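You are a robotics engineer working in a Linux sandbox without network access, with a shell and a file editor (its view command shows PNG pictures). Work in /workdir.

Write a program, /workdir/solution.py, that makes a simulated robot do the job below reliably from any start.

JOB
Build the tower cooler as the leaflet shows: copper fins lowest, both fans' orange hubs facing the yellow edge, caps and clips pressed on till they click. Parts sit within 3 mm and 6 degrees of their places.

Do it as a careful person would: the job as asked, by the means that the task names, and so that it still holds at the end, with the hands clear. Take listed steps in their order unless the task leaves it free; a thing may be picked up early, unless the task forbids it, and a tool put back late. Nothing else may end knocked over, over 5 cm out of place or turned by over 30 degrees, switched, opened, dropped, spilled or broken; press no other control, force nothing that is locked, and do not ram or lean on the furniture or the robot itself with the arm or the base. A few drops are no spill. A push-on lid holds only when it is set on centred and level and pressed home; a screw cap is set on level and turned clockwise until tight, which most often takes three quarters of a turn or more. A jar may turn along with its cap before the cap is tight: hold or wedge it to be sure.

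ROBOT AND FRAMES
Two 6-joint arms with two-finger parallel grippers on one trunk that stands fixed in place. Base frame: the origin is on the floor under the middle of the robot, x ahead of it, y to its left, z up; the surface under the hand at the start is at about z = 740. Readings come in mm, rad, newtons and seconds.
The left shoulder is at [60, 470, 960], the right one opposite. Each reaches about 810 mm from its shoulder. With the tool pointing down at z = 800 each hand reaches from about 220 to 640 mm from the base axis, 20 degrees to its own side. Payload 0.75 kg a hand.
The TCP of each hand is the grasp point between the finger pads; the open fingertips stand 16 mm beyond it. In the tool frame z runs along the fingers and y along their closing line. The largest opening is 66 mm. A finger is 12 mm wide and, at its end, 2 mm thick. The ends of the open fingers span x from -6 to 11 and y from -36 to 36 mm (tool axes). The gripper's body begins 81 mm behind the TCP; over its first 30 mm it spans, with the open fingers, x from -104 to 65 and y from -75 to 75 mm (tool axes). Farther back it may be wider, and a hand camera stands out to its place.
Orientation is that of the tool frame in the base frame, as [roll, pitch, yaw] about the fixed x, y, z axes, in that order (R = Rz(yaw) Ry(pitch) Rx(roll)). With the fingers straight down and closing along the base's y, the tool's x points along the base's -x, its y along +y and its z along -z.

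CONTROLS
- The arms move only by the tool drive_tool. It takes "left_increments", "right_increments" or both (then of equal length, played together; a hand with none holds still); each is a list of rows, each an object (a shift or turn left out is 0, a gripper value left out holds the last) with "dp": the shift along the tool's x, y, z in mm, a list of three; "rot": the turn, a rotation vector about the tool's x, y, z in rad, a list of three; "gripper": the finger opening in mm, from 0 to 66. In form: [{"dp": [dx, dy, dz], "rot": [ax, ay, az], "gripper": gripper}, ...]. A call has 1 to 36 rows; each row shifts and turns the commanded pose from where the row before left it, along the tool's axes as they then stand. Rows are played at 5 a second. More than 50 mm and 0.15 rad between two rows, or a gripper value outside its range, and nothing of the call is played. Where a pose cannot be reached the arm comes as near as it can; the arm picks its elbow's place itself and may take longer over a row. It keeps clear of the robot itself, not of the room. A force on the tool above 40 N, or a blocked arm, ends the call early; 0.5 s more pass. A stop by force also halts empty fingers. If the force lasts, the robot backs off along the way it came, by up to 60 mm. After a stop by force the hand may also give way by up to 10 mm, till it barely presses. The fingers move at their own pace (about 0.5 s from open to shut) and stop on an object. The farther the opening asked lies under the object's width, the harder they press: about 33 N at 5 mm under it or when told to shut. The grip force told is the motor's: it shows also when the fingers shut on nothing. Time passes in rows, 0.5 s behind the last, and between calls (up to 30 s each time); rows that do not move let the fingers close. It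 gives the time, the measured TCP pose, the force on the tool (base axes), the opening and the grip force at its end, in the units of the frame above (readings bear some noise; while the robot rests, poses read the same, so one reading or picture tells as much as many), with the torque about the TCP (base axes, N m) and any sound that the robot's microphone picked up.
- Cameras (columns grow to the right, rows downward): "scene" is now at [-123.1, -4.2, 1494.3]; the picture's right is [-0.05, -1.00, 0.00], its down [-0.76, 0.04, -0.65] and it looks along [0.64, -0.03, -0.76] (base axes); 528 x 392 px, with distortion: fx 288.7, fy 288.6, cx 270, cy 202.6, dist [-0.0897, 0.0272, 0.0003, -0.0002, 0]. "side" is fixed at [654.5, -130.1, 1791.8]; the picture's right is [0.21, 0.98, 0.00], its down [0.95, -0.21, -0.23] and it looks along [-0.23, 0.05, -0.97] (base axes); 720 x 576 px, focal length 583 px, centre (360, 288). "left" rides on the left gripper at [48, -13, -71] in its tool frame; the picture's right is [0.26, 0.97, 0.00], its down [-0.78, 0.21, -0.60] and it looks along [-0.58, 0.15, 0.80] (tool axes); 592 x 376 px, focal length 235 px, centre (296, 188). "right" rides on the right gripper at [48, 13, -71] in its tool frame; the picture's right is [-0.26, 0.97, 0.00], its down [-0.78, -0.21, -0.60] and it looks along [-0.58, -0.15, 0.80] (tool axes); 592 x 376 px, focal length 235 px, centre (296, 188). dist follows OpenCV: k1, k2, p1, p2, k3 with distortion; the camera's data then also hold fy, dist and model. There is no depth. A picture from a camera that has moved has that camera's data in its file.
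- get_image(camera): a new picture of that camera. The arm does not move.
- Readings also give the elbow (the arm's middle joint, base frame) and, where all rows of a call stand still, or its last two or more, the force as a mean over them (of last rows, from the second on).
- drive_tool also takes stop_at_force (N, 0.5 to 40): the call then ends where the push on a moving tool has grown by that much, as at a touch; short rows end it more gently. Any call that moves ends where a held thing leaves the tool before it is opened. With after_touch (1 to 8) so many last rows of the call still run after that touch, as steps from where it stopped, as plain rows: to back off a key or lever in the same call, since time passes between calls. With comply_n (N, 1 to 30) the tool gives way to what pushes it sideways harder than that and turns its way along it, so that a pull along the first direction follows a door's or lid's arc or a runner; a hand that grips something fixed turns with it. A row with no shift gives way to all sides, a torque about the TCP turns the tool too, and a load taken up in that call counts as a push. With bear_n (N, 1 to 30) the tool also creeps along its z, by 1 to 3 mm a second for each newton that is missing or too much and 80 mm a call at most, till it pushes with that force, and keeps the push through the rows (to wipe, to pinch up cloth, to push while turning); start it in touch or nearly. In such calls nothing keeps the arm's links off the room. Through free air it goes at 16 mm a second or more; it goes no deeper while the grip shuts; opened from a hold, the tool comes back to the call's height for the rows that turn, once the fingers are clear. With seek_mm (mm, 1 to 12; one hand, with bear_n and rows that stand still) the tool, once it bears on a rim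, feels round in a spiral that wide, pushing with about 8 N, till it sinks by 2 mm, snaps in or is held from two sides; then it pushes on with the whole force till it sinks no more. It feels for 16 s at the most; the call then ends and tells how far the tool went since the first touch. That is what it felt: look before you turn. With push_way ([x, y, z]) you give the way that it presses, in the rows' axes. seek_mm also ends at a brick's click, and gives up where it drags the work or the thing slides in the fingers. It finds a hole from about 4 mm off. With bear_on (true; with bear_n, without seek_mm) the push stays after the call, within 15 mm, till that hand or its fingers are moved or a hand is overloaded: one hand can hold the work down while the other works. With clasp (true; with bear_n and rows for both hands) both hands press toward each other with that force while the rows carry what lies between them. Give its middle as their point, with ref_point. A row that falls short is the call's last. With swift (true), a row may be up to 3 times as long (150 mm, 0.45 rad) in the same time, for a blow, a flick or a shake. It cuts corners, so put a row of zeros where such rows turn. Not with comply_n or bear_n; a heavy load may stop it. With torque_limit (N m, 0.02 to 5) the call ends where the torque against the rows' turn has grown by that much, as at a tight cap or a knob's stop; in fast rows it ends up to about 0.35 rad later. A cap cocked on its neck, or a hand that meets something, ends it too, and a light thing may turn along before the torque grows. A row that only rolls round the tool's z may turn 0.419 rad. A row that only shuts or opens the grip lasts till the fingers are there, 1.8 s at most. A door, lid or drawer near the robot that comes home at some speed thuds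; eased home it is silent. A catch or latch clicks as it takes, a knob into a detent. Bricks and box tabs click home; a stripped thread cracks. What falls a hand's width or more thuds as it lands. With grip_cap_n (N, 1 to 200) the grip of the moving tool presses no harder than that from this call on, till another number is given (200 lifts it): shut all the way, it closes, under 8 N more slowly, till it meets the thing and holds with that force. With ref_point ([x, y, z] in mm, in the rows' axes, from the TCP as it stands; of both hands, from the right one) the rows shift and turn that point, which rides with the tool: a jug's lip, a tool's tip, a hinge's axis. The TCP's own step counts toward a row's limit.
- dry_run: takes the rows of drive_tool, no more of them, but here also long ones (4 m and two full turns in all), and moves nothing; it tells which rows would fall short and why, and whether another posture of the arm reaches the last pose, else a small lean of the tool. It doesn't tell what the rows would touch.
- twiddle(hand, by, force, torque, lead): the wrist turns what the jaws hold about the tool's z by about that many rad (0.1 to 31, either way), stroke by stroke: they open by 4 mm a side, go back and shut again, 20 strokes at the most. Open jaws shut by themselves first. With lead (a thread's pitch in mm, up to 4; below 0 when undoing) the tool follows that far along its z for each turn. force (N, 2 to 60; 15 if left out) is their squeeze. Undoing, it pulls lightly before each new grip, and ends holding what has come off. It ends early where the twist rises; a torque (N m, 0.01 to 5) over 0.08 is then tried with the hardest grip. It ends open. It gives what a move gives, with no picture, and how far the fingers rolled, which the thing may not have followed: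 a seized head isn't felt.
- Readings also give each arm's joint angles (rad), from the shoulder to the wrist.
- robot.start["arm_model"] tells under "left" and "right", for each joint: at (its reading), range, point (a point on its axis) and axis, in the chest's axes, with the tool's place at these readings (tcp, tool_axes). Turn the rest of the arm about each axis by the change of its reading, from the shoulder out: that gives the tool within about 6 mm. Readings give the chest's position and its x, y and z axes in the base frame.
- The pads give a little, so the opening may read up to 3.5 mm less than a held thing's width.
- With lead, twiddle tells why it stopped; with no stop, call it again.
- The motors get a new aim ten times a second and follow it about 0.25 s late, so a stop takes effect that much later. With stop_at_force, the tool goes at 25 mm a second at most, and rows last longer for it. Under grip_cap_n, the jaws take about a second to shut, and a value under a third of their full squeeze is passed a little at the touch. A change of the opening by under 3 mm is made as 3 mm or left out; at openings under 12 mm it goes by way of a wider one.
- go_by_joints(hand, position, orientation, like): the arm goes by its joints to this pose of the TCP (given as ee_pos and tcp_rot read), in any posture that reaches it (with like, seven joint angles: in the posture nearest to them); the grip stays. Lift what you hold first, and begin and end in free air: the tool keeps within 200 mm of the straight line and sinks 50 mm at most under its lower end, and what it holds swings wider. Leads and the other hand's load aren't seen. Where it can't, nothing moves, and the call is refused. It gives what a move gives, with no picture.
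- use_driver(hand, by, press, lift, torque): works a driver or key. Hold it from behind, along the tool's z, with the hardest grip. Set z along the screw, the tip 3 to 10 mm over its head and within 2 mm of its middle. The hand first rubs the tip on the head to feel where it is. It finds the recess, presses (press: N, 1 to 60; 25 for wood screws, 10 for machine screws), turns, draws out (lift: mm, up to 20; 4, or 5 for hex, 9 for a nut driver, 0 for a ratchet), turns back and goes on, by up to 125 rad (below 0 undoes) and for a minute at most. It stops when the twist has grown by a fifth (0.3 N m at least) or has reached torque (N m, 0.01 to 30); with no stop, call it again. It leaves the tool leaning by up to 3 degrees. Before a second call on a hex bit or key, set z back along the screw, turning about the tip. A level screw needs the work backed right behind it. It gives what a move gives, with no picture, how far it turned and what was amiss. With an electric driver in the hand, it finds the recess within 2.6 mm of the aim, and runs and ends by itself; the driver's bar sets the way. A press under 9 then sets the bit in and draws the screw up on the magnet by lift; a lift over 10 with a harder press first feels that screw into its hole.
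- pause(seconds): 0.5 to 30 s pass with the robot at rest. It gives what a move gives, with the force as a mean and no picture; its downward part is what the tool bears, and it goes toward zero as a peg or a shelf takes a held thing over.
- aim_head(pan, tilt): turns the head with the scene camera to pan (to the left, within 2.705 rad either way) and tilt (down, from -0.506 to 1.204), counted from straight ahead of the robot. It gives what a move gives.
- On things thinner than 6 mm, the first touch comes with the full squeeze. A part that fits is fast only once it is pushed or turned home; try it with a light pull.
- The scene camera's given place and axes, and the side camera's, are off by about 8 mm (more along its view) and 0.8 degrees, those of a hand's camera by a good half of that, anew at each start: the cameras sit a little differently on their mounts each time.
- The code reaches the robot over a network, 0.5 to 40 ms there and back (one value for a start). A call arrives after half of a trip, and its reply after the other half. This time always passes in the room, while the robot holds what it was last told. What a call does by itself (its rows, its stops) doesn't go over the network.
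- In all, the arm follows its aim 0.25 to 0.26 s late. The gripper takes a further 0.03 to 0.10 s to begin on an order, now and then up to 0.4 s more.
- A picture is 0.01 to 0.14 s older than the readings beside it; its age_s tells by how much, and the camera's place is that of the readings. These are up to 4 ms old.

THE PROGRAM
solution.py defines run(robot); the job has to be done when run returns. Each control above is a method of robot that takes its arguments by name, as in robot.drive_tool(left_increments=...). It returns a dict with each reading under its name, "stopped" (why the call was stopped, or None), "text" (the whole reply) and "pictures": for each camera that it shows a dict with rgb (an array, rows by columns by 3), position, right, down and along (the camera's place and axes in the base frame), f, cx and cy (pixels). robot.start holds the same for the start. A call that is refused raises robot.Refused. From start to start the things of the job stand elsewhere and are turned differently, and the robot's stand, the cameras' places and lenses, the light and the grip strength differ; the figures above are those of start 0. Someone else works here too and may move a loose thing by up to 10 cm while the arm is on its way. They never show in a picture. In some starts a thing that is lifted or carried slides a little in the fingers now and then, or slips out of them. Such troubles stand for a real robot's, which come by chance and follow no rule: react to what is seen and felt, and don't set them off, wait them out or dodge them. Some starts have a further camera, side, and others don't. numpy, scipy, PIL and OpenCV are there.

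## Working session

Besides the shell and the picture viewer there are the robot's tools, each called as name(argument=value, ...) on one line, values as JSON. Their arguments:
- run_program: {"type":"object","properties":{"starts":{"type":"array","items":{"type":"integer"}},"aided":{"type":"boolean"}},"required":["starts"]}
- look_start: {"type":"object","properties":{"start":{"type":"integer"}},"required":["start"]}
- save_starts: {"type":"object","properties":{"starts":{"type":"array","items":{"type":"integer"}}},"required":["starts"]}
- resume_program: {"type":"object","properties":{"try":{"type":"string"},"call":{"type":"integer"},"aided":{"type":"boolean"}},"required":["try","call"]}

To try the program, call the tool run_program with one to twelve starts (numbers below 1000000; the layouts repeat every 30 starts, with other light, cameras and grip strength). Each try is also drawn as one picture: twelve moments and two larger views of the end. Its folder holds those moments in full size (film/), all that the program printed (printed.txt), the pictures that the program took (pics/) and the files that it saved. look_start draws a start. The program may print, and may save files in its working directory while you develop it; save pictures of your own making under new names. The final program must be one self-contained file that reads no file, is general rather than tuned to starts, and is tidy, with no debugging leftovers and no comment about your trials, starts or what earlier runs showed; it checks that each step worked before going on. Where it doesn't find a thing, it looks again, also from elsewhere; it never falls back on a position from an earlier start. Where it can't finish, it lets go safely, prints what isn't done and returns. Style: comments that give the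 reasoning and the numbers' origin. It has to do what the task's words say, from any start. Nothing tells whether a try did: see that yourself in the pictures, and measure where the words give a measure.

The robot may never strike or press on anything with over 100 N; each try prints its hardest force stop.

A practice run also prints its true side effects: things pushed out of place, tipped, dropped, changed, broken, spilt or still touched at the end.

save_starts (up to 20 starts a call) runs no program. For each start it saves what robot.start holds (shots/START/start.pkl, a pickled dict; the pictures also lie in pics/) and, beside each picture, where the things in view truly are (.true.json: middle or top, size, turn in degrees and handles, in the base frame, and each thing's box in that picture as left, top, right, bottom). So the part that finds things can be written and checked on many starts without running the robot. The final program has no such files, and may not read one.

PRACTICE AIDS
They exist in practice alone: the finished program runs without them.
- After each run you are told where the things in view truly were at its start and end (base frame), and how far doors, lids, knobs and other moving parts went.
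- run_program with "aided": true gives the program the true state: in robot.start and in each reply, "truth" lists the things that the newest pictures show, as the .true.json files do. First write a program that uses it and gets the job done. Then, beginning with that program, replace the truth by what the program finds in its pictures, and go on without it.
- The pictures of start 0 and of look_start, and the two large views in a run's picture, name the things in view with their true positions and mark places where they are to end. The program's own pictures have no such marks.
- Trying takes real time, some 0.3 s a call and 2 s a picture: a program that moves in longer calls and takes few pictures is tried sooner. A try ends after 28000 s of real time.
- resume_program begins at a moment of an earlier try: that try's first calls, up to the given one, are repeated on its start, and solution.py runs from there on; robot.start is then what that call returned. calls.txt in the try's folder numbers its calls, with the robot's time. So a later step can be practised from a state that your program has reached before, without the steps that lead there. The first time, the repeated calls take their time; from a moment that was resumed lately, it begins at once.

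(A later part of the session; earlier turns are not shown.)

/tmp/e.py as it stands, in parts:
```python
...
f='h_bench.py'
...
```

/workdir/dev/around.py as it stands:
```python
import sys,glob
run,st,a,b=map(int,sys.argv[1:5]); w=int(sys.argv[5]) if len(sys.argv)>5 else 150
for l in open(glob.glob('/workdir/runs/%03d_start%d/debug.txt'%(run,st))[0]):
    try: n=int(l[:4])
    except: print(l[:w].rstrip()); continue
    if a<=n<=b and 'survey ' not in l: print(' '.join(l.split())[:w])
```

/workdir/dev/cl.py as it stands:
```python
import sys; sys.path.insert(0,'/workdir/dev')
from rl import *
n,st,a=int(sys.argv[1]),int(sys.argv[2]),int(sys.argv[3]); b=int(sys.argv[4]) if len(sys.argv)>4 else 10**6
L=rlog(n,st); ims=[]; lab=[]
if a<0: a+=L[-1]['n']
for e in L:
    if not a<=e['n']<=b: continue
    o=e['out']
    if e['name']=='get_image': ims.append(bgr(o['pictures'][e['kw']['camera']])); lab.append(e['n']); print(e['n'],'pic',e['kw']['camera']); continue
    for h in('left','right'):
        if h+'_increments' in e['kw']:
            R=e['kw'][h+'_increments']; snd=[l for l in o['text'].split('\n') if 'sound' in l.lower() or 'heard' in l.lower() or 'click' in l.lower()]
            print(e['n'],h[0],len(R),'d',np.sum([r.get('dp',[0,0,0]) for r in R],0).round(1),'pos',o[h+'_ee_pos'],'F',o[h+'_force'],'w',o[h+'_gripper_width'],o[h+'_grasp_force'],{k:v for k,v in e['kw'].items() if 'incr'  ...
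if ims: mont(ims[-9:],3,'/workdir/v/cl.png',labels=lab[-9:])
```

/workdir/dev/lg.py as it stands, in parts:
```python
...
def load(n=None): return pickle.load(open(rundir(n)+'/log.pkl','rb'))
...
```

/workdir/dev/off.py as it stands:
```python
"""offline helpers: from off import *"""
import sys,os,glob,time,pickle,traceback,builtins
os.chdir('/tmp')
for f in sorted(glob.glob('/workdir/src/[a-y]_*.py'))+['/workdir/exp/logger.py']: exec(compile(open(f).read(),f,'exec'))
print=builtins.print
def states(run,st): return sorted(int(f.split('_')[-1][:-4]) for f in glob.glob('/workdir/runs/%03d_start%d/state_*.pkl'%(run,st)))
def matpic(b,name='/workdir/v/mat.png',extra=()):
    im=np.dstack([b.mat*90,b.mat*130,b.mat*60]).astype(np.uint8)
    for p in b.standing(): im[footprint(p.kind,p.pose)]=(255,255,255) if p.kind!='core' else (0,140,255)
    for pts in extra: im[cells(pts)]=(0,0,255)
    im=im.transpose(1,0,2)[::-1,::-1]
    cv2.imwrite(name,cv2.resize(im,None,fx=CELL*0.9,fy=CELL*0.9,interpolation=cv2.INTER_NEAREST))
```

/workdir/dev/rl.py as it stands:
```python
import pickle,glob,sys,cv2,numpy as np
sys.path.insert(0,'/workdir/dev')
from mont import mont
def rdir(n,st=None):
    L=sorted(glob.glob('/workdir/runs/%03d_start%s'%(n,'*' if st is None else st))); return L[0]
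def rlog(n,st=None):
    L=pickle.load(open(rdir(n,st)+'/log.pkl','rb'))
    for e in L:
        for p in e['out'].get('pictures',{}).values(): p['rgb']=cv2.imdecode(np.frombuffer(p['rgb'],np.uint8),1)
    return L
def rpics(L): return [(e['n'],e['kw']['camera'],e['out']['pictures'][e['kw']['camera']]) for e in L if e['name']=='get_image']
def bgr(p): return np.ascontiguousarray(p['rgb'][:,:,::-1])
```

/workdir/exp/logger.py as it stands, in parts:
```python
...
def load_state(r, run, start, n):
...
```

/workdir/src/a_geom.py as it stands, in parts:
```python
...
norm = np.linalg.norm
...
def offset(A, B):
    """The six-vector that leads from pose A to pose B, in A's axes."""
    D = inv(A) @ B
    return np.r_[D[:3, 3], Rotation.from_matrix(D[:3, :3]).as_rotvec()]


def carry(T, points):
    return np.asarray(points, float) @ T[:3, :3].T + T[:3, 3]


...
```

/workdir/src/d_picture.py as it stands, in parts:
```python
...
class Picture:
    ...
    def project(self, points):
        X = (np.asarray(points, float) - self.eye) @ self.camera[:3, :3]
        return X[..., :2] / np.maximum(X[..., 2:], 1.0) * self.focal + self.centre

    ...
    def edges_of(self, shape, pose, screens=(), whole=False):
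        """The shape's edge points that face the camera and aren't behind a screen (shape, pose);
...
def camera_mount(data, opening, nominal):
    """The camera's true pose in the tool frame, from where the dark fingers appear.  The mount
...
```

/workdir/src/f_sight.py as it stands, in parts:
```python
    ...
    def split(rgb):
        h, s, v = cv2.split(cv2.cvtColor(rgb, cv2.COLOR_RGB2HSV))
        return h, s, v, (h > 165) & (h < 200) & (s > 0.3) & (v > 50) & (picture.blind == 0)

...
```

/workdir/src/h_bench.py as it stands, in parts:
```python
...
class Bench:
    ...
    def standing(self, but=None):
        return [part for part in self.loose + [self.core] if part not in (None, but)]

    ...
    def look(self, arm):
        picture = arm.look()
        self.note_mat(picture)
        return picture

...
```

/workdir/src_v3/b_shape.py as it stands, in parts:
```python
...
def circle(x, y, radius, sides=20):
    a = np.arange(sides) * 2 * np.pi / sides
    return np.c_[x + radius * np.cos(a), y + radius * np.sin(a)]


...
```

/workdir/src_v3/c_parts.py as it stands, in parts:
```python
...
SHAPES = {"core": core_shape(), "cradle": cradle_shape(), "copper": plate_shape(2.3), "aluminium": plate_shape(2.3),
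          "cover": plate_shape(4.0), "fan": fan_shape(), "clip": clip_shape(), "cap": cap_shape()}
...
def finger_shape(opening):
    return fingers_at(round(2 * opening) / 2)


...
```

run_program(starts=[19,20,21,22,23,24,25,26,27,28], aided=true)

```text
start 19: the program ran to its end; ended at 892 s after 628 calls; force stops 0; side effects: none; picture: runs/027_start19/film.png
truly, at the start (base frame, mm): cooler core middle [355.0, -71.0, 796.0], turned 32.0 degrees; fan cradle middle [325.0, -247.0, 751.0], turned -89.0 degrees; copper fin pack middle [464.0, 109.0, 759.0], turned -76.0 degrees; copper fin pack middle [510.0, 232.0, 759.0], turned -76.0 degrees; aluminium fin pack middle [365.0, 195.0, 759.0], turned -76.0 degrees; aluminium fin pack middle [537.0, 127.0, 759.0], turned -76.0 degrees; aluminium fin pack middle [392.0, 90.0, 759.0], turned -76.0 degrees; aluminium fin pack middle [438.0, 214.0, 759.0], turned -76.0 degrees; top cover middle [640.0, -406.0, 744.0], turned 21.0 degrees; cooler fan middle [499.0, -229.0, 780.0], turned -130.0 degrees; cooler fan middle [503.0, -107.0, 780.0], turned -153.0 degrees; pipe cap middle [422.0, -444.0, 754.0], turned 42.0 degrees; pipe cap middle [405.0, -209.0, 746.0], turned -111.0 degrees; pipe cap middle [491.0, -433.0, 746.0], turned -60.0 degrees; pipe cap middle [572.0, -66.0, 746.0], turned 26.0 degrees; fan clip middle [488.0, -509.0, 746.0], turned -81.0 degrees
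truly, at the end (base frame, mm): cooler core middle [317.0, -11.0, 796.0], turned 53.0 degrees; fan cradle middle [317.0, -11.0, 779.0], turned -127.0 degrees; copper fin pack middle [317.0, -12.0, 788.0], turned -127.0 degrees; copper fin pack middle [317.0, -11.0, 797.0], turned -127.0 degrees; aluminium fin pack middle [317.0, -11.0, 814.0], turned -127.0 degrees; aluminium fin pack middle [317.0, -11.0, 830.0], turned -127.0 degrees; aluminium fin pack middle [317.0, -11.0, 805.0], turned -127.0 degrees; aluminium fin pack middle [317.0, -11.0, 822.0], turned -127.0 degrees; top cover middle [317.0, -11.0, 839.0], turned 53.0 degrees; cooler fan middle [345.0, -33.0, 817.0], turned 53.0 degrees; cooler fan middle [289.0, 9.0, 817.0], turned 53.0 degrees; pipe cap middle [316.0, -32.0, 850.0], turned 97.0 degrees; pipe cap middle [297.0, -17.0, 850.0], turned -89.0 degrees; pipe cap middle [337.0, -5.0, 850.0], turned -7.0 degrees; pipe cap middle [318.0, 10.0, 850.0], turned 48.0 degrees; fan clip middle [296.0, -38.0, 856.0], turned -128.0 degrees
441 Once more, as the fan sits oddly in the fingers.
445 Once more, as the fan sits oddly in the fingers.
448 Once more, as the fan sits oddly in the fingers.
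451 Once more, as the fan sits oddly in the fingers.
454 Once more, as the fan sits oddly in the fingers.
457 Once more, as the fan sits oddly in the fingers.
628 built 16 cpu 57

start 20: the program ran to its end; ended at 1041 s after 715 calls; force stops 0; side effects: none; picture: runs/027_start20/film.png
truly, at the start (base frame, mm): cooler core middle [518.0, -21.0, 796.0], turned 170.0 degrees; fan cradle middle [532.0, -192.0, 751.0], turned 93.0 degrees; copper fin pack middle [420.0, 160.0, 759.0], turned -111.0 degrees; copper fin pack middle [529.0, 234.0, 759.0], turned -111.0 degrees; aluminium fin pack middle [389.0, 288.0, 759.0], turned -111.0 degrees; aluminium fin pack middle [490.0, 133.0, 759.0], turned -111.0 degrees; aluminium fin pack middle [350.0, 187.0, 759.0], turned -111.0 degrees; aluminium fin pack middle [459.0, 261.0, 759.0], turned -111.0 degrees; top cover middle [361.0, -113.0, 744.0], turned 162.0 degrees; cooler fan middle [585.0, -313.0, 780.0], turned -18.0 degrees; cooler fan middle [581.0, -442.0, 780.0], turned -12.0 degrees; pipe cap middle [465.0, -111.0, 746.0], turned -8.0 degrees; pipe cap middle [676.0, -270.0, 746.0], turned -106.0 degrees; pipe cap middle [344.0, -404.0, 746.0], turned 33.0 degrees; pipe cap middle [464.0, -430.0, 746.0], turned -139.0 degrees; fan clip middle [309.0, -328.0, 746.0], turned -155.0 degrees
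truly, at the end (base frame, mm): cooler core middle [338.0, -10.0, 796.0], turned 170.0 degrees; fan cradle middle [337.0, -10.0, 779.0], turned -10.0 degrees; copper fin pack middle [338.0, -10.0, 788.0], turned -10.0 degrees; copper fin pack middle [338.0, -10.0, 797.0], turned -10.0 degrees; aluminium fin pack middle [338.0, -10.0, 822.0], turned -10.0 degrees; aluminium fin pack middle [338.0, -10.0, 814.0], turned -10.0 degrees; aluminium fin pack middle [338.0, -10.0, 805.0], turned -10.0 degrees; aluminium fin pack middle [338.0, -10.0, 830.0], turned -10.0 degrees; top cover middle [338.0, -10.0, 839.0], turned 170.0 degrees; cooler fan middle [331.0, -45.0, 817.0], turned 170.0 degrees; cooler fan middle [344.0, 25.0, 817.0], turned 170.0 degrees; pipe cap middle [323.0, 5.0, 850.0], turned 7.0 degrees; pipe cap middle [319.0, -19.0, 850.0], turned -34.0 degrees; pipe cap middle [357.0, -1.0, 850.0], turned 79.0 degrees; pipe cap middle [353.0, -25.0, 850.0], turned -79.0 degrees; fan clip middle [305.0, -4.0, 856.0], turned -10.0 degrees
199 Once more, as the right arm stopped in row 7 (right hand): the held thing left the tool.
715 built 16 cpu 66

start 21: the program ran to its end; ended at 1127 s after 759 calls; force stops 0; side effects: none; picture: runs/027_start21/film.png
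truly, at the start (base frame, mm): cooler core middle [512.0, 26.0, 796.0], turned -74.0 degrees; fan cradle middle [462.0, -128.0, 751.0], turned 4.0 degrees; copper fin pack middle [508.0, 200.0, 759.0], turned -103.0 degrees; copper fin pack middle [605.0, 289.0, 759.0], turned -103.0 degrees; aluminium fin pack middle [459.0, 322.0, 759.0], turned -103.0 degrees; aluminium fin pack middle [581.0, 184.0, 759.0], turned -103.0 degrees; aluminium fin pack middle [435.0, 217.0, 759.0], turned -103.0 degrees; aluminium fin pack middle [532.0, 306.0, 759.0], turned -103.0 degrees; top cover middle [595.0, -173.0, 744.0], turned -8.0 degrees; cooler fan middle [603.0, -257.0, 780.0], turned 41.0 degrees; cooler fan middle [701.0, -300.0, 780.0], turned -156.0 degrees; pipe cap middle [409.0, -49.0, 746.0], turned -126.0 degrees; pipe cap middle [313.0, -107.0, 746.0], turned -12.0 degrees; pipe cap middle [631.0, -120.0, 746.0], turned 91.0 degrees; pipe cap middle [534.0, -276.0, 746.0], turned -143.0 degrees; fan clip middle [597.0, -387.0, 746.0], turned -165.0 degrees
truly, at the end (base frame, mm): cooler core middle [339.0, -3.0, 796.0], turned -7.0 degrees; fan cradle middle [339.0, -3.0, 779.0], turned -7.0 degrees; copper fin pack middle [339.0, -3.0, 788.0], turned -7.0 degrees; copper fin pack middle [339.0, -3.0, 797.0], turned -7.0 degrees; aluminium fin pack middle [339.0, -3.0, 814.0], turned -8.0 degrees; aluminium fin pack middle [339.0, -3.0, 830.0], turned -7.0 degrees; aluminium fin pack middle [339.0, -3.0, 805.0], turned -7.0 degrees; aluminium fin pack middle [339.0, -3.0, 822.0], turned -7.0 degrees; top cover middle [338.0, -3.0, 839.0], turned -7.0 degrees; cooler fan middle [334.0, -39.0, 817.0], turned -7.0 degrees; cooler fan middle [548.0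, -252.0, 752.0], turned -90.0 degrees; pipe cap middle [320.0, -13.0, 850.0], turned -167.0 degrees; pipe cap middle [323.0, 11.0, 850.0], turned 12.0 degrees; pipe cap middle [357.0, 7.0, 850.0], turned 119.0 degrees; pipe cap middle [354.0, -17.0, 850.0], turned -103.0 degrees; fan clip middle [597.0, -387.0, 746.0], turned -165.0 degrees
43 Once more, as the cap is not where it was.
275 Once more, as the left arm stopped in row 7 (left hand): the held thing left the tool.
554 Once more, as the right arm stopped in row 4 (right hand): the held thing left the tool.
576 Once more, as the right arm stopped in row 12 (right hand): the held thing left the tool.
752 FAIL a fan cannot be found
759 built 13 cpu 102

start 22: the program ran to its end; ended at 1135 s after 794 calls; force stops 0; side effects: none; picture: runs/027_start22/film.png
truly, at the start (base frame, mm): cooler core middle [537.0, 32.0, 796.0], turned -90.0 degrees; fan cradle middle [476.0, -117.0, 751.0], turned 151.0 degrees; copper fin pack middle [523.0, 202.0, 759.0], turned -95.0 degrees; copper fin pack middle [608.0, 302.0, 759.0], turned -95.0 degrees; aluminium fin pack middle [458.0, 316.0, 759.0], turned -95.0 degrees; aluminium fin pack middle [597.0, 195.0, 759.0], turned -95.0 degrees; aluminium fin pack middle [448.0, 209.0, 759.0], turned -95.0 degrees; aluminium fin pack middle [533.0, 309.0, 759.0], turned -95.0 degrees; top cover middle [602.0, -87.0, 744.0], turned -178.0 degrees; cooler fan middle [430.0, 82.0, 780.0], turned -63.0 degrees; cooler fan middle [634.0, -198.0, 780.0], turned 123.0 degrees; pipe cap middle [462.0, -252.0, 754.0], turned -61.0 degrees; pipe cap middle [446.0, -16.0, 746.0], turned -176.0 degrees; pipe cap middle [370.0, -110.0, 746.0], turned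 -36.0 degrees; pipe cap middle [593.0, -83.0, 754.0], turned -153.0 degrees; fan clip middle [687.0, -340.0, 746.0], turned -39.0 degrees
truly, at the end (base frame, mm): cooler core middle [328.0, 5.0, 796.0], turned -95.0 degrees; fan cradle middle [328.0, 5.0, 779.0], turned -94.0 degrees; copper fin pack middle [328.0, 5.0, 788.0], turned -95.0 degrees; copper fin pack middle [328.0, 5.0, 797.0], turned -95.0 degrees; aluminium fin pack middle [329.0, 5.0, 814.0], turned -95.0 degrees; aluminium fin pack middle [329.0, 5.0, 830.0], turned -95.0 degrees; aluminium fin pack middle [328.0, 5.0, 805.0], turned -95.0 degrees; aluminium fin pack middle [329.0, 5.0, 822.0], turned -95.0 degrees; top cover middle [329.0, 6.0, 839.0], turned -95.0 degrees; cooler fan middle [293.0, 7.0, 817.0], turned -94.0 degrees; cooler fan middle [363.0, 3.0, 817.0], turned -95.0 degrees; pipe cap middle [315.0, -11.0, 850.0], turned -39.0 degrees; pipe cap middle [342.0, 21.0, 850.0], turned -170.0 degrees; pipe cap middle [339.0, -13.0, 850.0], turned -46.0 degrees; pipe cap middle [318.0, 23.0, 850.0], turned -117.0 degrees; fan clip middle [325.0, -29.0, 856.0], turned -95.0 degrees
150 Once more, as the fingers met something beside the core.
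794 built 16 cpu 81

start 23: the program ran to its end; ended at 1080 s after 743 calls; force stops 0; side effects: none; picture: runs/027_start23/film.png
truly, at the start (base frame, mm): cooler core middle [560.0, -25.0, 796.0], turned -1.0 degrees; fan cradle middle [481.0, -173.0, 751.0], turned -17.0 degrees; copper fin pack middle [428.0, 157.0, 759.0], turned -91.0 degrees; copper fin pack middle [504.0, 265.0, 759.0], turned -91.0 degrees; aluminium fin pack middle [354.0, 266.0, 759.0], turned -91.0 degrees; aluminium fin pack middle [503.0, 157.0, 759.0], turned -91.0 degrees; aluminium fin pack middle [353.0, 158.0, 759.0], turned -91.0 degrees; aluminium fin pack middle [429.0, 265.0, 759.0], turned -91.0 degrees; top cover middle [274.0, -138.0, 744.0], turned 54.0 degrees; cooler fan middle [275.0, -287.0, 780.0], turned -116.0 degrees; cooler fan middle [638.0, -430.0, 780.0], turned 133.0 degrees; pipe cap middle [286.0, -421.0, 746.0], turned 154.0 degrees; pipe cap middle [561.0, -271.0, 746.0], turned -43.0 degrees; pipe cap middle [684.0, -337.0, 746.0], turned 0.0 degrees; pipe cap middle [517.0, -404.0, 746.0], turned 32.0 degrees; fan clip middle [393.0, -24.0, 746.0], turned 80.0 degrees
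truly, at the end (base frame, mm): cooler core middle [346.0, -5.0, 796.0], turned 3.0 degrees; fan cradle middle [347.0, -5.0, 779.0], turned 3.0 degrees; copper fin pack middle [347.0, -5.0, 788.0], turned 3.0 degrees; copper fin pack middle [347.0, -5.0, 797.0], turned 3.0 degrees; aluminium fin pack middle [346.0, -5.0, 822.0], turned 3.0 degrees; aluminium fin pack middle [347.0, -5.0, 814.0], turned 3.0 degrees; aluminium fin pack middle [347.0, -5.0, 805.0], turned 3.0 degrees; aluminium fin pack middle [347.0, -5.0, 830.0], turned 3.0 degrees; top cover middle [346.0, -5.0, 839.0], turned 3.0 degrees; cooler fan middle [349.0, -40.0, 817.0], turned 3.0 degrees; cooler fan middle [345.0, 30.0, 817.0], turned 3.0 degrees; pipe cap middle [330.0, -18.0, 850.0], turned -162.0 degrees; pipe cap middle [364.0, -16.0, 850.0], turned 1.0 degrees; pipe cap middle [363.0, 8.0, 850.0], turned 48.0 degrees; pipe cap middle [329.0, 6.0, 850.0], turned 91.0 degrees; fan clip middle [312.0, -7.0, 856.0], turned -177.0 degrees
170 Once more, as the core is not where it was.
743 built 16 cpu 77

start 24: the program ran to its end; ended at 1072 s after 745 calls; force stops 0; side effects: none; picture: runs/027_start24/film.png
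truly, at the start (base frame, mm): cooler core middle [452.0, 4.0, 796.0], turned -93.0 degrees; fan cradle middle [412.0, -133.0, 751.0], turned -87.0 degrees; copper fin pack middle [388.0, 203.0, 759.0], turned -76.0 degrees; copper fin pack middle [434.0, 326.0, 759.0], turned -76.0 degrees; aluminium fin pack middle [289.0, 290.0, 759.0], turned -76.0 degrees; aluminium fin pack middle [460.0, 221.0, 759.0], turned -76.0 degrees; aluminium fin pack middle [315.0, 185.0, 759.0], turned -76.0 degrees; aluminium fin pack middle [361.0, 308.0, 759.0], turned -76.0 degrees; top cover middle [557.0, -33.0, 744.0], turned -93.0 degrees; cooler fan middle [305.0, 17.0, 780.0], turned -139.0 degrees; cooler fan middle [531.0, -146.0, 780.0], turned -23.0 degrees; pipe cap middle [368.0, -224.0, 754.0], turned -165.0 degrees; pipe cap middle [332.0, -58.0, 746.0], turned -164.0 degrees; pipe cap middle [602.0, -310.0, 746.0], turned -112.0 degrees; pipe cap middle [604.0, -95.0, 746.0], turned 13.0 degrees; fan clip middle [536.0, -254.0, 746.0], turned -159.0 degrees
truly, at the end (base frame, mm): cooler core middle [335.0, 13.0, 796.0], turned -90.0 degrees; fan cradle middle [335.0, 12.0, 779.0], turned -90.0 degrees; copper fin pack middle [335.0, 12.0, 788.0], turned -91.0 degrees; copper fin pack middle [334.0, 12.0, 797.0], turned -91.0 degrees; aluminium fin pack middle [334.0, 12.0, 814.0], turned -90.0 degrees; aluminium fin pack middle [335.0, 12.0, 822.0], turned -90.0 degrees; aluminium fin pack middle [334.0, 12.0, 805.0], turned -90.0 degrees; aluminium fin pack middle [335.0, 12.0, 830.0], turned -90.0 degrees; top cover middle [335.0, 13.0, 839.0], turned -90.0 degrees; cooler fan middle [299.0, 13.0, 817.0], turned -91.0 degrees; cooler fan middle [370.0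, 12.0, 817.0], turned -90.0 degrees; pipe cap middle [323.0, -4.0, 850.0], turned -151.0 degrees; pipe cap middle [347.0, 30.0, 850.0], turned -106.0 degrees; pipe cap middle [323.0, 30.0, 850.0], turned -69.0 degrees; pipe cap middle [347.0, -4.0, 850.0], turned 42.0 degrees; fan clip middle [335.0, 47.0, 856.0], turned 89.0 degrees
745 built 16 cpu 74

start 25: the program ran to its end; ended at 1298 s after 932 calls; force stops 0; side effects: none; picture: runs/027_start25/film.png
truly, at the start (base frame, mm): cooler core middle [572.0, 127.0, 796.0], turned -36.0 degrees; fan cradle middle [356.0, -35.0, 751.0], turned 172.0 degrees; copper fin pack middle [451.0, 306.0, 759.0], turned -107.0 degrees; copper fin pack middle [554.0, 388.0, 759.0], turned -107.0 degrees; aluminium fin pack middle [411.0, 431.0, 759.0], turned -107.0 degrees; aluminium fin pack middle [523.0, 284.0, 759.0], turned -107.0 degrees; aluminium fin pack middle [380.0, 328.0, 759.0], turned -107.0 degrees; aluminium fin pack middle [482.0, 409.0, 759.0], turned -107.0 degrees; top cover middle [492.0, -40.0, 744.0], turned -121.0 degrees; cooler fan middle [450.0, 74.0, 780.0], turned -76.0 degrees; cooler fan middle [713.0, -169.0, 780.0], turned 16.0 degrees; pipe cap middle [409.0, -167.0, 754.0], turned 73.0 degrees; pipe cap middle [324.0, 171.0, 746.0], turned -95.0 degrees; pipe cap middle [276.0, -164.0, 746.0], turned 133.0 degrees; pipe cap middle [348.0, 72.0, 746.0], turned -177.0 degrees; fan clip middle [425.0, -288.0, 746.0], turned 82.0 degrees
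truly, at the end (base frame, mm): cooler core middle [564.0, 132.0, 796.0], turned -36.0 degrees; fan cradle middle [564.0, 133.0, 779.0], turned 144.0 degrees; copper fin pack middle [564.0, 132.0, 797.0], turned -36.0 degrees; copper fin pack middle [564.0, 132.0, 788.0], turned 144.0 degrees; aluminium fin pack middle [564.0, 132.0, 822.0], turned 144.0 degrees; aluminium fin pack middle [564.0, 132.0, 805.0], turned -37.0 degrees; aluminium fin pack middle [564.0, 132.0, 830.0], turned 144.0 degrees; aluminium fin pack middle [564.0, 132.0, 814.0], turned 144.0 degrees; top cover middle [564.0, 132.0, 839.0], turned -37.0 degrees; cooler fan middle [543.0, 104.0, 817.0], turned -37.0 degrees; cooler fan middle [575.0, 168.0, 829.0], turned -36.0 degrees; pipe cap middle [585.0, 132.0, 850.0], turned 143.0 degrees; pipe cap middle [543.0, 133.0, 850.0], turned -84.0 degrees; pipe cap middle [571.0, 112.0, 850.0], turned 171.0 degrees; pipe cap middle [558.0, 152.0, 850.0], turned -167.0 degrees; fan clip middle [425.0, -288.0, 746.0], turned 82.0 degrees
663 Once more, as the left arm stopped in row 6 (left hand): the held thing left the tool.
688 Once more, as the fan is not where it was.
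742 Once more, as the fan is not where it was.
926 FAIL a fan cannot be found
932 built 13 cpu 117

start 26: the program ran to its end; ended at 298 s after 189 calls; force stops 0; side effects: none; picture: runs/027_start26/film.png
truly, at the start (base frame, mm): cooler core middle [462.0, -34.0, 796.0], turned -93.0 degrees; fan cradle middle [610.0, -23.0, 751.0], turned -3.0 degrees; copper fin pack middle [445.0, 144.0, 759.0], turned -80.0 degrees; copper fin pack middle [500.0, 263.0, 759.0], turned -80.0 degrees; aluminium fin pack middle [352.0, 237.0, 759.0], turned -80.0 degrees; aluminium fin pack middle [519.0, 157.0, 759.0], turned -80.0 degrees; aluminium fin pack middle [371.0, 131.0, 759.0], turned -80.0 degrees; aluminium fin pack middle [426.0, 250.0, 759.0], turned -80.0 degrees; top cover middle [568.0, -398.0, 744.0], turned 132.0 degrees; cooler fan middle [370.0, -172.0, 780.0], turned -12.0 degrees; cooler fan middle [692.0, -295.0, 780.0], turned -123.0 degrees; pipe cap middle [582.0, -180.0, 746.0], turned 66.0 degrees; pipe cap middle [488.0, -190.0, 746.0], turned 174.0 degrees; pipe cap middle [346.0, -426.0, 746.0], turned -6.0 degrees; pipe cap middle [620.0, -178.0, 746.0], turned -5.0 degrees; fan clip middle [288.0, -5.0, 746.0], turned 178.0 degrees
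truly, at the end (base frame, mm): cooler core middle [462.0, -34.0, 796.0], turned -93.0 degrees; fan cradle middle [610.0, -23.0, 751.0], turned -3.0 degrees; copper fin pack middle [445.0, 144.0, 759.0], turned -80.0 degrees; copper fin pack middle [500.0, 263.0, 759.0], turned -80.0 degrees; aluminium fin pack middle [352.0, 237.0, 759.0], turned -80.0 degrees; aluminium fin pack middle [519.0, 157.0, 759.0], turned -80.0 degrees; aluminium fin pack middle [371.0, 131.0, 759.0], turned -80.0 degrees; aluminium fin pack middle [426.0, 250.0, 759.0], turned -80.0 degrees; top cover middle [568.0, -398.0, 744.0], turned 132.0 degrees; cooler fan middle [370.0, -172.0, 780.0], turned -12.0 degrees; cooler fan middle [692.0, -295.0, 780.0], turned -123.0 degrees; pipe cap middle [582.0, -180.0, 746.0], turned 66.0 degrees; pipe cap middle [488.0, -190.0, 746.0], turned 174.0 degrees; pipe cap middle [346.0, -426.0, 746.0], turned -6.0 degrees; pipe cap middle [620.0, -178.0, 746.0], turned -5.0 degrees; fan clip middle [288.0, -5.0, 746.0], turned 178.0 degrees
53 Once more, as the fingers met something beside the clip.
62 Once more, as the fingers met something beside the clip.
77 Once more, as the fingers met something beside the clip.
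86 Once more, as the fingers met something beside the clip.
101 Once more, as the fingers met something beside the clip.
110 Once more, as the fingers met something beside the clip.
125 Once more, as the fingers met something beside the clip.
134 Once more, as the fingers met something beside the clip.
149 Once more, as the fingers met something beside the clip.
158 Once more, as the fingers met something beside the clip.
173 Once more, as the fingers met something beside the clip.
182 Once more, as the fingers met something beside the clip.
182 FAIL the cradle could not be put on
189 built 0 cpu 37

start 27: the program ran to its end; ended at 1167 s after 803 calls; force stops 0; side effects: none; picture: runs/027_start27/film.png
truly, at the start (base frame, mm): cooler core middle [546.0, 22.0, 796.0], turned -179.0 degrees; fan cradle middle [453.0, -144.0, 751.0], turned -92.0 degrees; copper fin pack middle [393.0, 164.0, 759.0], turned -97.0 degrees; copper fin pack middle [481.0, 261.0, 759.0], turned -97.0 degrees; aluminium fin pack middle [332.0, 281.0, 759.0], turned -97.0 degrees; aluminium fin pack middle [467.0, 154.0, 759.0], turned -97.0 degrees; aluminium fin pack middle [318.0, 174.0, 759.0], turned -97.0 degrees; aluminium fin pack middle [407.0, 271.0, 759.0], turned -97.0 degrees; top cover middle [389.0, -5.0, 744.0], turned -129.0 degrees; cooler fan middle [578.0, -168.0, 780.0], turned -45.0 degrees; cooler fan middle [587.0, -362.0, 780.0], turned -31.0 degrees; pipe cap middle [290.0, -203.0, 746.0], turned -142.0 degrees; pipe cap middle [375.0, -332.0, 746.0], turned -95.0 degrees; pipe cap middle [651.0, -217.0, 746.0], turned 131.0 degrees; pipe cap middle [598.0, -280.0, 746.0], turned -111.0 degrees; fan clip middle [429.0, -278.0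, 754.0], turned 87.0 degrees
truly, at the end (base frame, mm): cooler core middle [359.0, -4.0, 796.0], turned -134.0 degrees; fan cradle middle [358.0, -3.0, 779.0], turned -135.0 degrees; copper fin pack middle [358.0, -3.0, 788.0], turned -135.0 degrees; copper fin pack middle [359.0, -4.0, 797.0], turned -135.0 degrees; aluminium fin pack middle [359.0, -4.0, 822.0], turned -134.0 degrees; aluminium fin pack middle [359.0, -4.0, 814.0], turned -134.0 degrees; aluminium fin pack middle [358.0, -4.0, 805.0], turned -134.0 degrees; aluminium fin pack middle [359.0, -3.0, 830.0], turned -134.0 degrees; top cover middle [359.0, -3.0, 839.0], turned -134.0 degrees; cooler fan middle [384.0, -28.0, 817.0], turned -134.0 degrees; cooler fan middle [334.0, 22.0, 817.0], turned -134.0 degrees; pipe cap middle [362.0, 17.0, 850.0], turned -132.0 degrees; pipe cap middle [355.0, -24.0, 850.0], turned -134.0 degrees; pipe cap middle [379.0, 0.0, 850.0], turned 143.0 degrees; pipe cap middle [338.0, -7.0, 850.0], turned -66.0 degrees; fan clip middle [335.0, -28.0, 856.0], turned -135.0 degrees
476 Once more, as the cap lies otherwise than it seemed.
597 Once more, as the cap is not where it was.
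803 built 16 cpu 84

start 28: the program ran to its end; ended at 1099 s after 751 calls; force stops 0; side effects: none; picture: runs/027_start28/film.png
truly, at the start (base frame, mm): cooler core middle [504.0, 59.0, 796.0], turned 71.0 degrees; fan cradle middle [324.0, -60.0, 751.0], turned 131.0 degrees; copper fin pack middle [428.0, 259.0, 759.0], turned -112.0 degrees; copper fin pack middle [537.0, 332.0, 759.0], turned -112.0 degrees; aluminium fin pack middle [398.0, 388.0, 759.0], turned -112.0 degrees; aluminium fin pack middle [497.0, 232.0, 759.0], turned -112.0 degrees; aluminium fin pack middle [358.0, 287.0, 759.0], turned -112.0 degrees; aluminium fin pack middle [468.0, 360.0, 759.0], turned -112.0 degrees; top cover middle [539.0, -97.0, 744.0], turned -104.0 degrees; cooler fan middle [531.0, -236.0, 780.0], turned 44.0 degrees; cooler fan middle [439.0, -99.0, 780.0], turned 114.0 degrees; pipe cap middle [392.0, -330.0, 746.0], turned -159.0 degrees; pipe cap middle [378.0, -264.0, 754.0], turned 44.0 degrees; pipe cap middle [546.0, -97.0, 754.0], turned 17.0 degrees; pipe cap middle [275.0, -170.0, 746.0], turned -145.0 degrees; fan clip middle [679.0, -201.0, 746.0], turned 128.0 degrees
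truly, at the end (base frame, mm): cooler core middle [343.0, 4.0, 796.0], turned 65.0 degrees; fan cradle middle [344.0, 4.0, 779.0], turned 65.0 degrees; copper fin pack middle [344.0, 4.0, 788.0], turned -115.0 degrees; copper fin pack middle [344.0, 4.0, 797.0], turned 65.0 degrees; aluminium fin pack middle [344.0, 5.0, 822.0], turned 65.0 degrees; aluminium fin pack middle [344.0, 5.0, 814.0], turned -115.0 degrees; aluminium fin pack middle [344.0, 4.0, 805.0], turned -116.0 degrees; aluminium fin pack middle [344.0, 4.0, 830.0], turned 65.0 degrees; top cover middle [344.0, 5.0, 839.0], turned -115.0 degrees; cooler fan middle [375.0, -12.0, 817.0], turned 65.0 degrees; cooler fan middle [312.0, 19.0, 817.0], turned 65.0 degrees; pipe cap middle [340.0, 25.0, 850.0], turned -175.0 degrees; pipe cap middle [347.0, -16.0, 850.0], turned 82.0 degrees; pipe cap middle [362.0, 15.0, 850.0], turned 50.0 degrees; pipe cap middle [325.0, -6.0, 850.0], turned -140.0 degrees; fan clip middle [358.0, 35.0, 856.0], turned 64.0 degrees
507 Once more, as the cap lies otherwise than it seemed.
544 Once more, as the cap is not where it was.
751 built 16 cpu 75
```

```bash
cd /workdir && grep "survey clip" runs/027_start26/debug.txt; python dev/around.py 27 26 40 78 150; python dev/cl.py 27 26 46 54 | cut -c1-150; python dev/around.py 27 19 432 475 130
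```

```text
  45    survey clip [304.14  -8.27 746.68] 97 1.45 0.0
  45    survey clip [ 281.82 -297.14  747.94] 98 1.1 0.0
45 STEP 0 cradle
45 route 939 -> 86 [('r', array([445., -60.])), ('l', array([404., -3.])), ('r', array([362., -60.])), ('l', array([327., 1.]))]
47 measure clip 0.84 216 [ 1.11 -3.03 -4.21 -0.4 0.02 -0.05] [1. 1.]
49 measure clip 0.82 151 [ 0.59 -0.9 -0.39 -0.28 -0.01 -0.05] [0.95 0.83]
53 Once more, as the fingers met something beside the clip.
54 route 939 -> 86 [('r', array([445., -60.])), ('l', array([404., -3.])), ('r', array([362., -60.])), ('l', array([327., 1.]))]
56 measure clip 0.86 216 [-0.14 0.48 0.47 0.39 0.03 0.14] [1. 0.89]
58 measure clip 0.76 216 [-0.06 0.01 -0.24 0.42 0. 0.02] [1. 0.89]
62 Once more, as the fingers met something beside the clip.
69 examine clip [304.88 -8.58 748.91] 96 3 1.1
69 route 939 -> 86 [('r', array([445., -60.])), ('l', array([404., -3.])), ('r', array([362., -60.])), ('l', array([327., 1.]))]
71 measure clip 0.89 197 [ 0.3 -2.86 -3.04 0.37 0.06 0.1 ] [0.9 0.89]
73 measure clip 0.78 163 [ 0.06 -0.28 -0.12 0.21 0.05 0.07] [0.85 0.72]
77 Once more, as the fingers met something beside the clip.
78 route 939 -> 86 [('r', array([445., -60.])), ('l', array([404., -3.])), ('r', array([362., -60.])), ('l', array([327., 1.]))]
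46 r 16 d [  6.7 433.  149.1] pos [283.5, -30.3, 824.6] F [1.0, 1.3, 1.8] w 38.1 0.1   
47 pic right
48 r 6 d [-22.1 -14.   47.4] pos [297.1, -13.3, 772.8] F [-2.8, -4.0, 1.2] w 38.1 0.0   
49 pic right
50 r 1 d [-2.6  2.   7.8] pos [297.2, -12.0, 765.3] F [-1.2, -2.7, 0.3] w 38.1 0.0   
51 r 1 d [-0.4 -0.3  8.1] pos [298.0, -10.7, 760.5] F [-3.6, -6.3, 5.9] w 38.1 0.7   
52 r 1 d [3.7 3.9 9.2] pos [298.1, -10.6, 760.5] F [-1.4, -4.5, 17.7] w 38.1 0.4   
53 r 1 d [-2.  -0.9 -0.5] pos [298.0, -10.6, 760.5] F [-3.3, -8.2, 16.2] w 38.1 0.3   
54 r 12 d [  -5.1   -8.2 -153.6] pos [296.6, -10.7, 888.1] F [-0.4, 0.1, -1.7] w 38.1 0.1   
433 measure fan 0.7 311 [ 1.26 -0.37 -0.11 0.02 0.19 -0.26] [0.82 0.78]
435 measure fan 0.69 311 [-0.55 -0.56 0.4 0.02 0.06 0.28] [0.91 0.78]
439 pick fan right pitch 0 skew -12 miss [ 0.73 -0.44 0.48] width 26.9 25 33.0
441 load fan 0.28 168 [ 1.14 0.27 -0.63 0.05 0.41 1.07]
441 Once more, as the fan sits oddly in the fingers.
445 load fan 0.23 168 [-0.63 -0.15 0.3 -0.16 1.24 -0.55]
445 Once more, as the fan sits oddly in the fingers.
448 load fan 0.23 169 [ 0.13 0.24 -0.07 0.15 0.68 0.73]
448 LOAD fan 0.37 171 [ 4.68 0.84 -1.71 0.29 -2.2 1.13]
448 Once more, as the fan sits oddly in the fingers.
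451 load fan 0.28 165 [ 1.76 1.43 -1.12 0.69 -0.96 1.16]
451 Once more, as the fan sits oddly in the fingers.
454 load fan 0.26 167 [ 1.24 0.81 -1.48 0.35 -0.4 1.26]
454 Once more, as the fan sits oddly in the fingers.
457 load fan 0.26 169 [ 2.36 -0.22 -1.37 -0.34 -1.38 1.37]
457 LOAD fan 0.36 231 [ 4.53 0.5 -1.66 -0.02 -2.33 3.28]
457 Once more, as the fan sits oddly in the fingers.
460 load fan 0.3 167 [ 1.67 0.59 -0.76 0.1 -0.88 1.92]
460 LOAD fan 0.73 215 [ 4.42 -1.97 -1.53 -1.91 -2.46 6.25]
462 put miss [ 0.34 0.81 -0.98]
466 measure fan 0.96 126 [-3.31 2.6 -1.33 0.01 0.06 2.76] [1. 0.71]
468 measure fan 0.8 186 [-0.06 0.13 -0.05 0.11 0.07 -0.08] [0.82 0.78]
470 measure fan 0.73 186 [ 0.43 0.01 -0.05 -0.07 0.04 0.04] [1. 0.78]
474 pick fan right pitch 0 skew 0 miss [-1.39 -0.11 -1.21] width 24.2 25 33.6
```

View /workdir/v/cl.png

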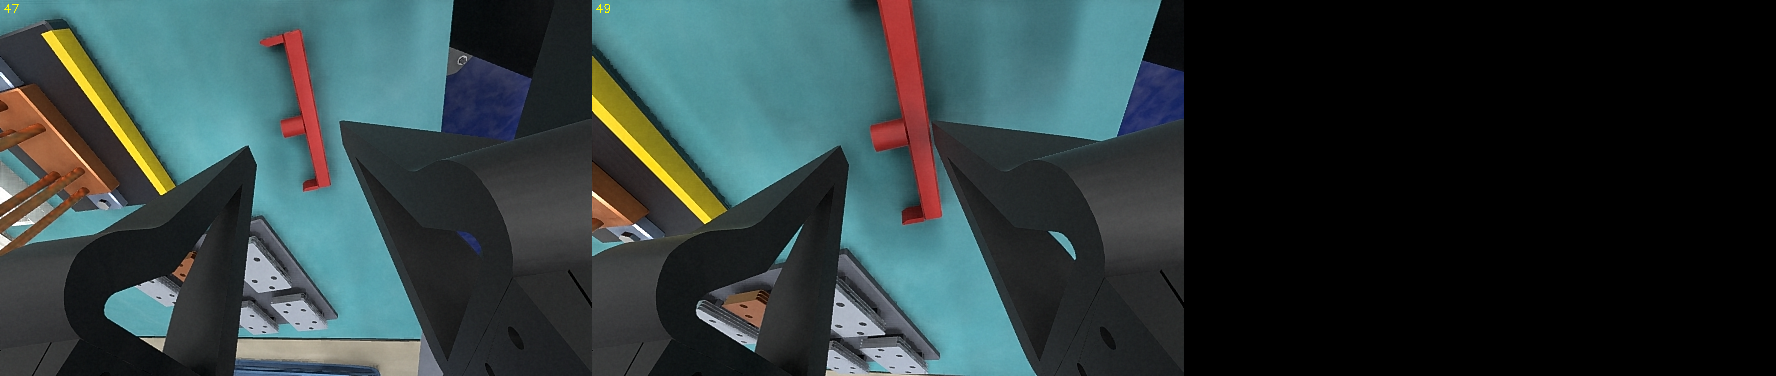

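```bash
cd /workdir && cat >> dev/off.py <<'EOF'
def getpic(run,st,n,b):
    """the Picture of call n, with the arm's state set"""
    L=pickle.load(open('/workdir/runs/%03d_start%d/log.pkl'%(run,st),'rb')); e=L[n-1]; side=e['kw']['camera']; arm=b.arms[side=='right']
    d=dict(e['out']['pictures'][side]); d['rgb']=cv2.imdecode(np.frombuffer(d['rgb'],np.uint8),1)
    arm.opening=next(f['out'][side+'_gripper_width'] for f in L[n-1::-1] if side+'_gripper_width' in f['out'])
    class R:
        def get_image(s,camera): return {'pictures':{side:d}}
    arm.robot=R(); return arm,arm.look(),e['out'].get('truth')
def overlay(pic,items,k=2):
    im=cv2.resize(np.ascontiguousarray(pic.rgb[:,:,::-1]),None,fx=k,fy=k,interpolation=cv2.INTER_CUBIC)
    for (shape,pose),col in zip(items,[(0,255,255),(0,255,0),(255,0,255),(255,255,0)]*3):
        e=pic.edges_of(shape,pose,whole=True)
        for p in (pic.project(carry(pose,e[:,:3]))+0.5)*k: cv2.circle(im,(int(p[0]),int(p[1])),1,col,-1)
    return im
EOF
cat > /tmp/t1.py <<'EOF'
import sys; sys.path.insert(0,'/workdir/dev')
from off import *
b=load_state(None,27,26,45)
for a in b.arms: print(a.side,offset(a.told_mount,a.mount)*(1,1,1,57,57,57),a.errors*np.r_[[1000]*6,[1]*6,[1000]*3])
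arm,pic,T=getpic(27,26,49,b); print(arm.pose[:3,3], [(t['centre'],t['tilt']) for t in T if 'clip' in t['name']])
clip=min(b.loose,key=lambda p:norm(p.pose[:2,3]-(300,0)))
cv2.imwrite('/workdir/v/t.png',overlay(pic,[(finger_shape(arm.opening),arm.pose),(SHAPES['clip'],clip.pose)]))
for p in b.standing(): print(p.kind,p.pose[:3,3])
EOF
python /tmp/t1.py | cut -c1-200
```

```text
left [-1.44 -4.14 -0.94 -0.02  0.1  -0.69] [  3.35  -0.51  -2.03 -17.3   11.16 -26.23   5.61  -0.57  -1.05  -0.47   0.01   0.15   3.05   4.12  -0.13]
right [-4.52  0.59  7.75 -0.25  0.65 -0.15] [ 18.88  11.95 -16.9  -64.65 -40.05  17.55  -5.61   0.57   4.41   0.98   1.46  -1.07  -1.61   5.38   0.09]
[295.95  -2.9  777.32] [([288.0, -5.0, 746.0], 96)]
cradle [614.61 -26.58 739.69]
cover [ 571.91 -400.15  739.61]
copper [502.93 259.83 755.36]
copper [448.19 140.5  755.12]
aluminium [521.81 153.56 755.21]
aluminium [374.34 127.47 755.21]
aluminium [428.95 246.77 755.38]
aluminium [355.42 233.76 755.32]
fan [ 374.96 -175.13  739.96]
fan [ 698.01 -300.37  739.73]
clip [304.14  -8.27 747.7 ]
clip [ 281.82 -297.14  747.7 ]
cap [ 623.58 -182.01  740.  ]
cap [ 585.39 -183.83  740.  ]
cap [ 491.45 -193.99  740.  ]
cap [ 351.07 -428.84  740.  ]
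core [465.23 -38.01 739.49]
```

View /workdir/v/t.png

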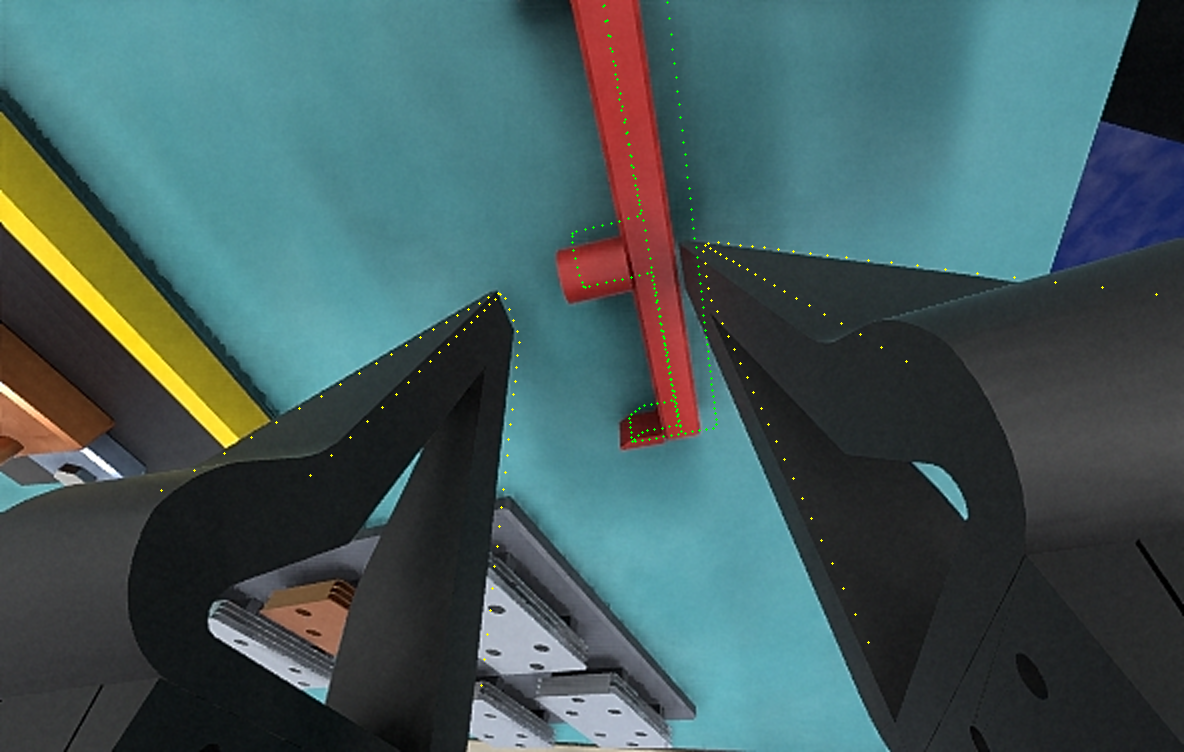

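```bash
cd /workdir && cat > /tmp/t1.py <<'EOF'
import sys; sys.path.insert(0,'/workdir/dev')
from off import *
out=[]
for run in (25,26,27):
  for d in sorted(glob.glob('/workdir/runs/%03d_start*'%run)):
    st=int(d.split('start')[-1])
    if not os.path.exists(d+'/log.pkl'): continue
    b=load_state(None,run,st,states(run,st)[0]); L=pickle.load(open(d+'/log.pkl','rb'))
    line='%d %2d'%(run,st)
    for arm in b.arms:
        op=66; P=[]
        for e in L:
            op=e['out'].get(arm.side+'_gripper_width',op)
            if e['name']=='get_image' and e['kw']['camera']==arm.side and op>40 and len(P)<6:
                q=dict(e['out']['pictures'][arm.side]); q['rgb']=cv2.imdecode(np.frombuffer(q['rgb'],np.uint8),1); P.append((q,op))
        R=[camera_mount(q,op,arm.told_mount) for q,op in P]
        O=np.array([offset(arm.told_mount,m)[:3] for m,s in R]); med=np.median(O[1:],0)
        line+=' | %.2f err %s sd %s %.2f'%(R[0][1],(O[0]-med).round(1),O[1:].std(0).round(1),np.median([s for m,s in R[1:]]))
        if st==26: out.append(P[0][0]['rgb'][:,:,::-1])
    print(line)
cv2.imwrite('/workdir/v/t.png',np.hstack(out))
EOF
python /tmp/t1.py | cut -c1-200
```

```text
25  0 | 0.94 err [-0.  -0.1  0.3] sd [1.6 1.3 5.1] 0.94 | 0.98 err [ 0.  -0.1  0.4] sd [0. 0. 0.] 0.95
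25  1 | 0.95 err [-0.   0.   0.1] sd [0.1 0.  0.1] 0.97 | 0.95 err [-0.  -0.1  0. ] sd [0.  0.1 0.6] 0.95
25  2 | 0.93 err [-0.  -0.1  0.3] sd [0.  0.  0.1] 0.97 | 0.95 err [-0.  -0.   0.1] sd [0.  0.1 0.2] 0.98
25  3 | 0.97 err [-3.3  2.3 -8.9] sd [1.7 1.2 4.6] 0.79 | 0.97 err [-0.  -0.1  0.1] sd [0.  0.  0.2] 0.89
25  4 | 0.89 err [ 0.2 -0.1  0.4] sd [0.1 0.  0.1] 0.88 | 0.93 err [0. 0. 0.] sd [0. 0. 0.] 0.96
25  6 | 0.94 err [-3.   1.6 -6.3] sd [1.5 1.  3.6] 0.77 | 0.91 err [-0.  -0.   0.1] sd [0.  0.1 0.3] 0.99
25  7 | 0.95 err [ 0.   0.1 -0.3] sd [1.  0.6 3.6] 0.90 | 0.89 err [-0.  -0.  -0.1] sd [1.2 0.7 3.4] 0.96
25  8 | 0.79 err [-0.1  0.1 -0.4] sd [0. 0. 0.] 0.93 | 0.95 err [ 0.2 -0.1  0. ] sd [0.  0.1 0.2] 0.92
26 10 | 0.94 err [ 0.1  0.2 -0.5] sd [0.1 0.1 0.3] 0.92 | 0.93 err [ 0.  -0.1 -0. ] sd [0.  0.1 0.3] 0.93
26 11 | 0.95 err [-3.2  1.6 -6.8] sd [1.3 0.7 3.1] 0.78 | 0.98 err [-0.1 -0.1  0.3] sd [0.  0.1 0.4] 0.95
26 12 | 0.97 err [ 0.1 -0.1  0.3] sd [0.  0.  0.1] 0.92 | 0.91 err [-0.  -0.   0.1] sd [0.  0.  0.1] 0.96
26 13 | 0.88 err [-3.6  2.1 -8.6] sd [0.  0.  0.1] 0.78 | 0.93 err [ 0.  -0.2  0.5] sd [0.1 0.1 0.4] 0.95
26 14 | 0.86 err [-3.4  1.6 -7.6] sd [0.1 0.1 0.3] 0.70 | 0.95 err [-0.1 -0.   0.1] sd [0.  0.  0.1] 0.94
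26 17 | 0.93 err [0.1 0.1 0. ] sd [0.  0.  0.2] 0.96 | 0.94 err [ 0.1 -0.1 -0. ] sd [0.1 0.1 0.5] 0.90
26  2 | 0.93 err [-0.  -0.  -0.1] sd [0.  0.  0.2] 0.97 | 0.95 err [-0. -0. -0.] sd [0.  0.  0.1] 0.98
26  7 | 0.95 err [ 0.  -0.1  0.2] sd [0.  0.  0.1] 0.97 | 0.89 err [-0.1 -0.1  0.2] sd [1.  0.6 2.8] 0.95
26  9 | 0.95 err [-1.5  1.6 -8.4] sd [0.9 0.9 4.5] 0.71 | 0.96 err [0.1 0.  0.2] sd [0. 0. 0.] 0.95
27 19 | 0.94 err [ 0.1  0.5 -6.6] sd [1.2 2.5 8.6] 0.66 | 0.94 err [-0.1  0.  -0.2] sd [0.  0.1 0.4] 0.90
27 20 | 0.93 err [-0.   0.2 -0.8] sd [0.  0.  0.1] 0.97 | 0.91 err [ 0.1  0.1 -0.7] sd [0.  0.1 0.2] 0.96
27 21 | 0.93 err [ 0.   0.1 -0.6] sd [0.  0.  0.1] 0.97 | 0.94 err [-0.2  0.1 -0.3] sd [0.1 0.  0.2] 0.96
27 22 | 0.90 err [ 0.1 -0.1 -0. ] sd [0.1 0.2 0.4] 0.90 | 0.94 err [ 0.  -0.   0.2] sd [0.1 0.1 0.1] 0.96
27 23 | 0.95 err [-0.1 -0.2  0.3] sd [0.  0.  0.2] 0.99 | 0.93 err [-0.  -0.1  0.3] sd [0.  0.  0.1] 0.97
27 24 | 0.98 err [ 0.  -0.1  0.4] sd [0. 0. 0.] 0.91 | 0.96 err [-0.1 -0.   0.2] sd [0. 0. 0.] 0.93
27 25 | 0.91 err [-0.   0.1  0.2] sd [0.1 0.1 0.4] 0.92 | 0.90 err [-0.1  0.1  0.2] sd [0.  0.  0.1] 0.95
27 26 | 0.94 err [nan nan nan] sd [nan nan nan] nan | 0.85 err [nan nan nan] sd [nan nan nan] nan
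27 27 | 0.86 err [ 0.1 -0.   0.2] sd [0.1 0.1 0.1] 0.92 | 0.97 err [-0.1 -0.1  0.2] sd [0.  0.1 0.6] 0.94
27 28 | 0.82 err [-1.6  0.9 -6.2] sd [0.3 0.2 0.3] 0.65 | 0.94 err [-0.1 -0.1  0. ] sd [0.1 0.  0.1] 0.91
numpy/_core/fromnumeric.py:3860: RuntimeWarning: Mean of empty slice.
  return _methods._mean(a, axis=axis, dtype=dtype,
numpy/_core/_methods.py:136: RuntimeWarning: invalid value encountered in divide
  ret = um.true_divide(
numpy/_core/_methods.py:222: RuntimeWarning: Degrees of freedom <= 0 for slice
  ret = _var(a, axis=axis, dtype=dtype, out=out, ddof=ddof,
numpy/_core/_methods.py:180: RuntimeWarning: invalid value encountered in divide
  arrmean = um.true_divide(arrmean, div, out=arrmean,
numpy/_core/_methods.py:211: RuntimeWarning: invalid value encountered in divide
  ret = um.true_divide(
numpy/_core/_methods.py:144: RuntimeWarning: invalid value encountered in scalar divide
  ret = ret.dtype.type(ret / rcount)
```

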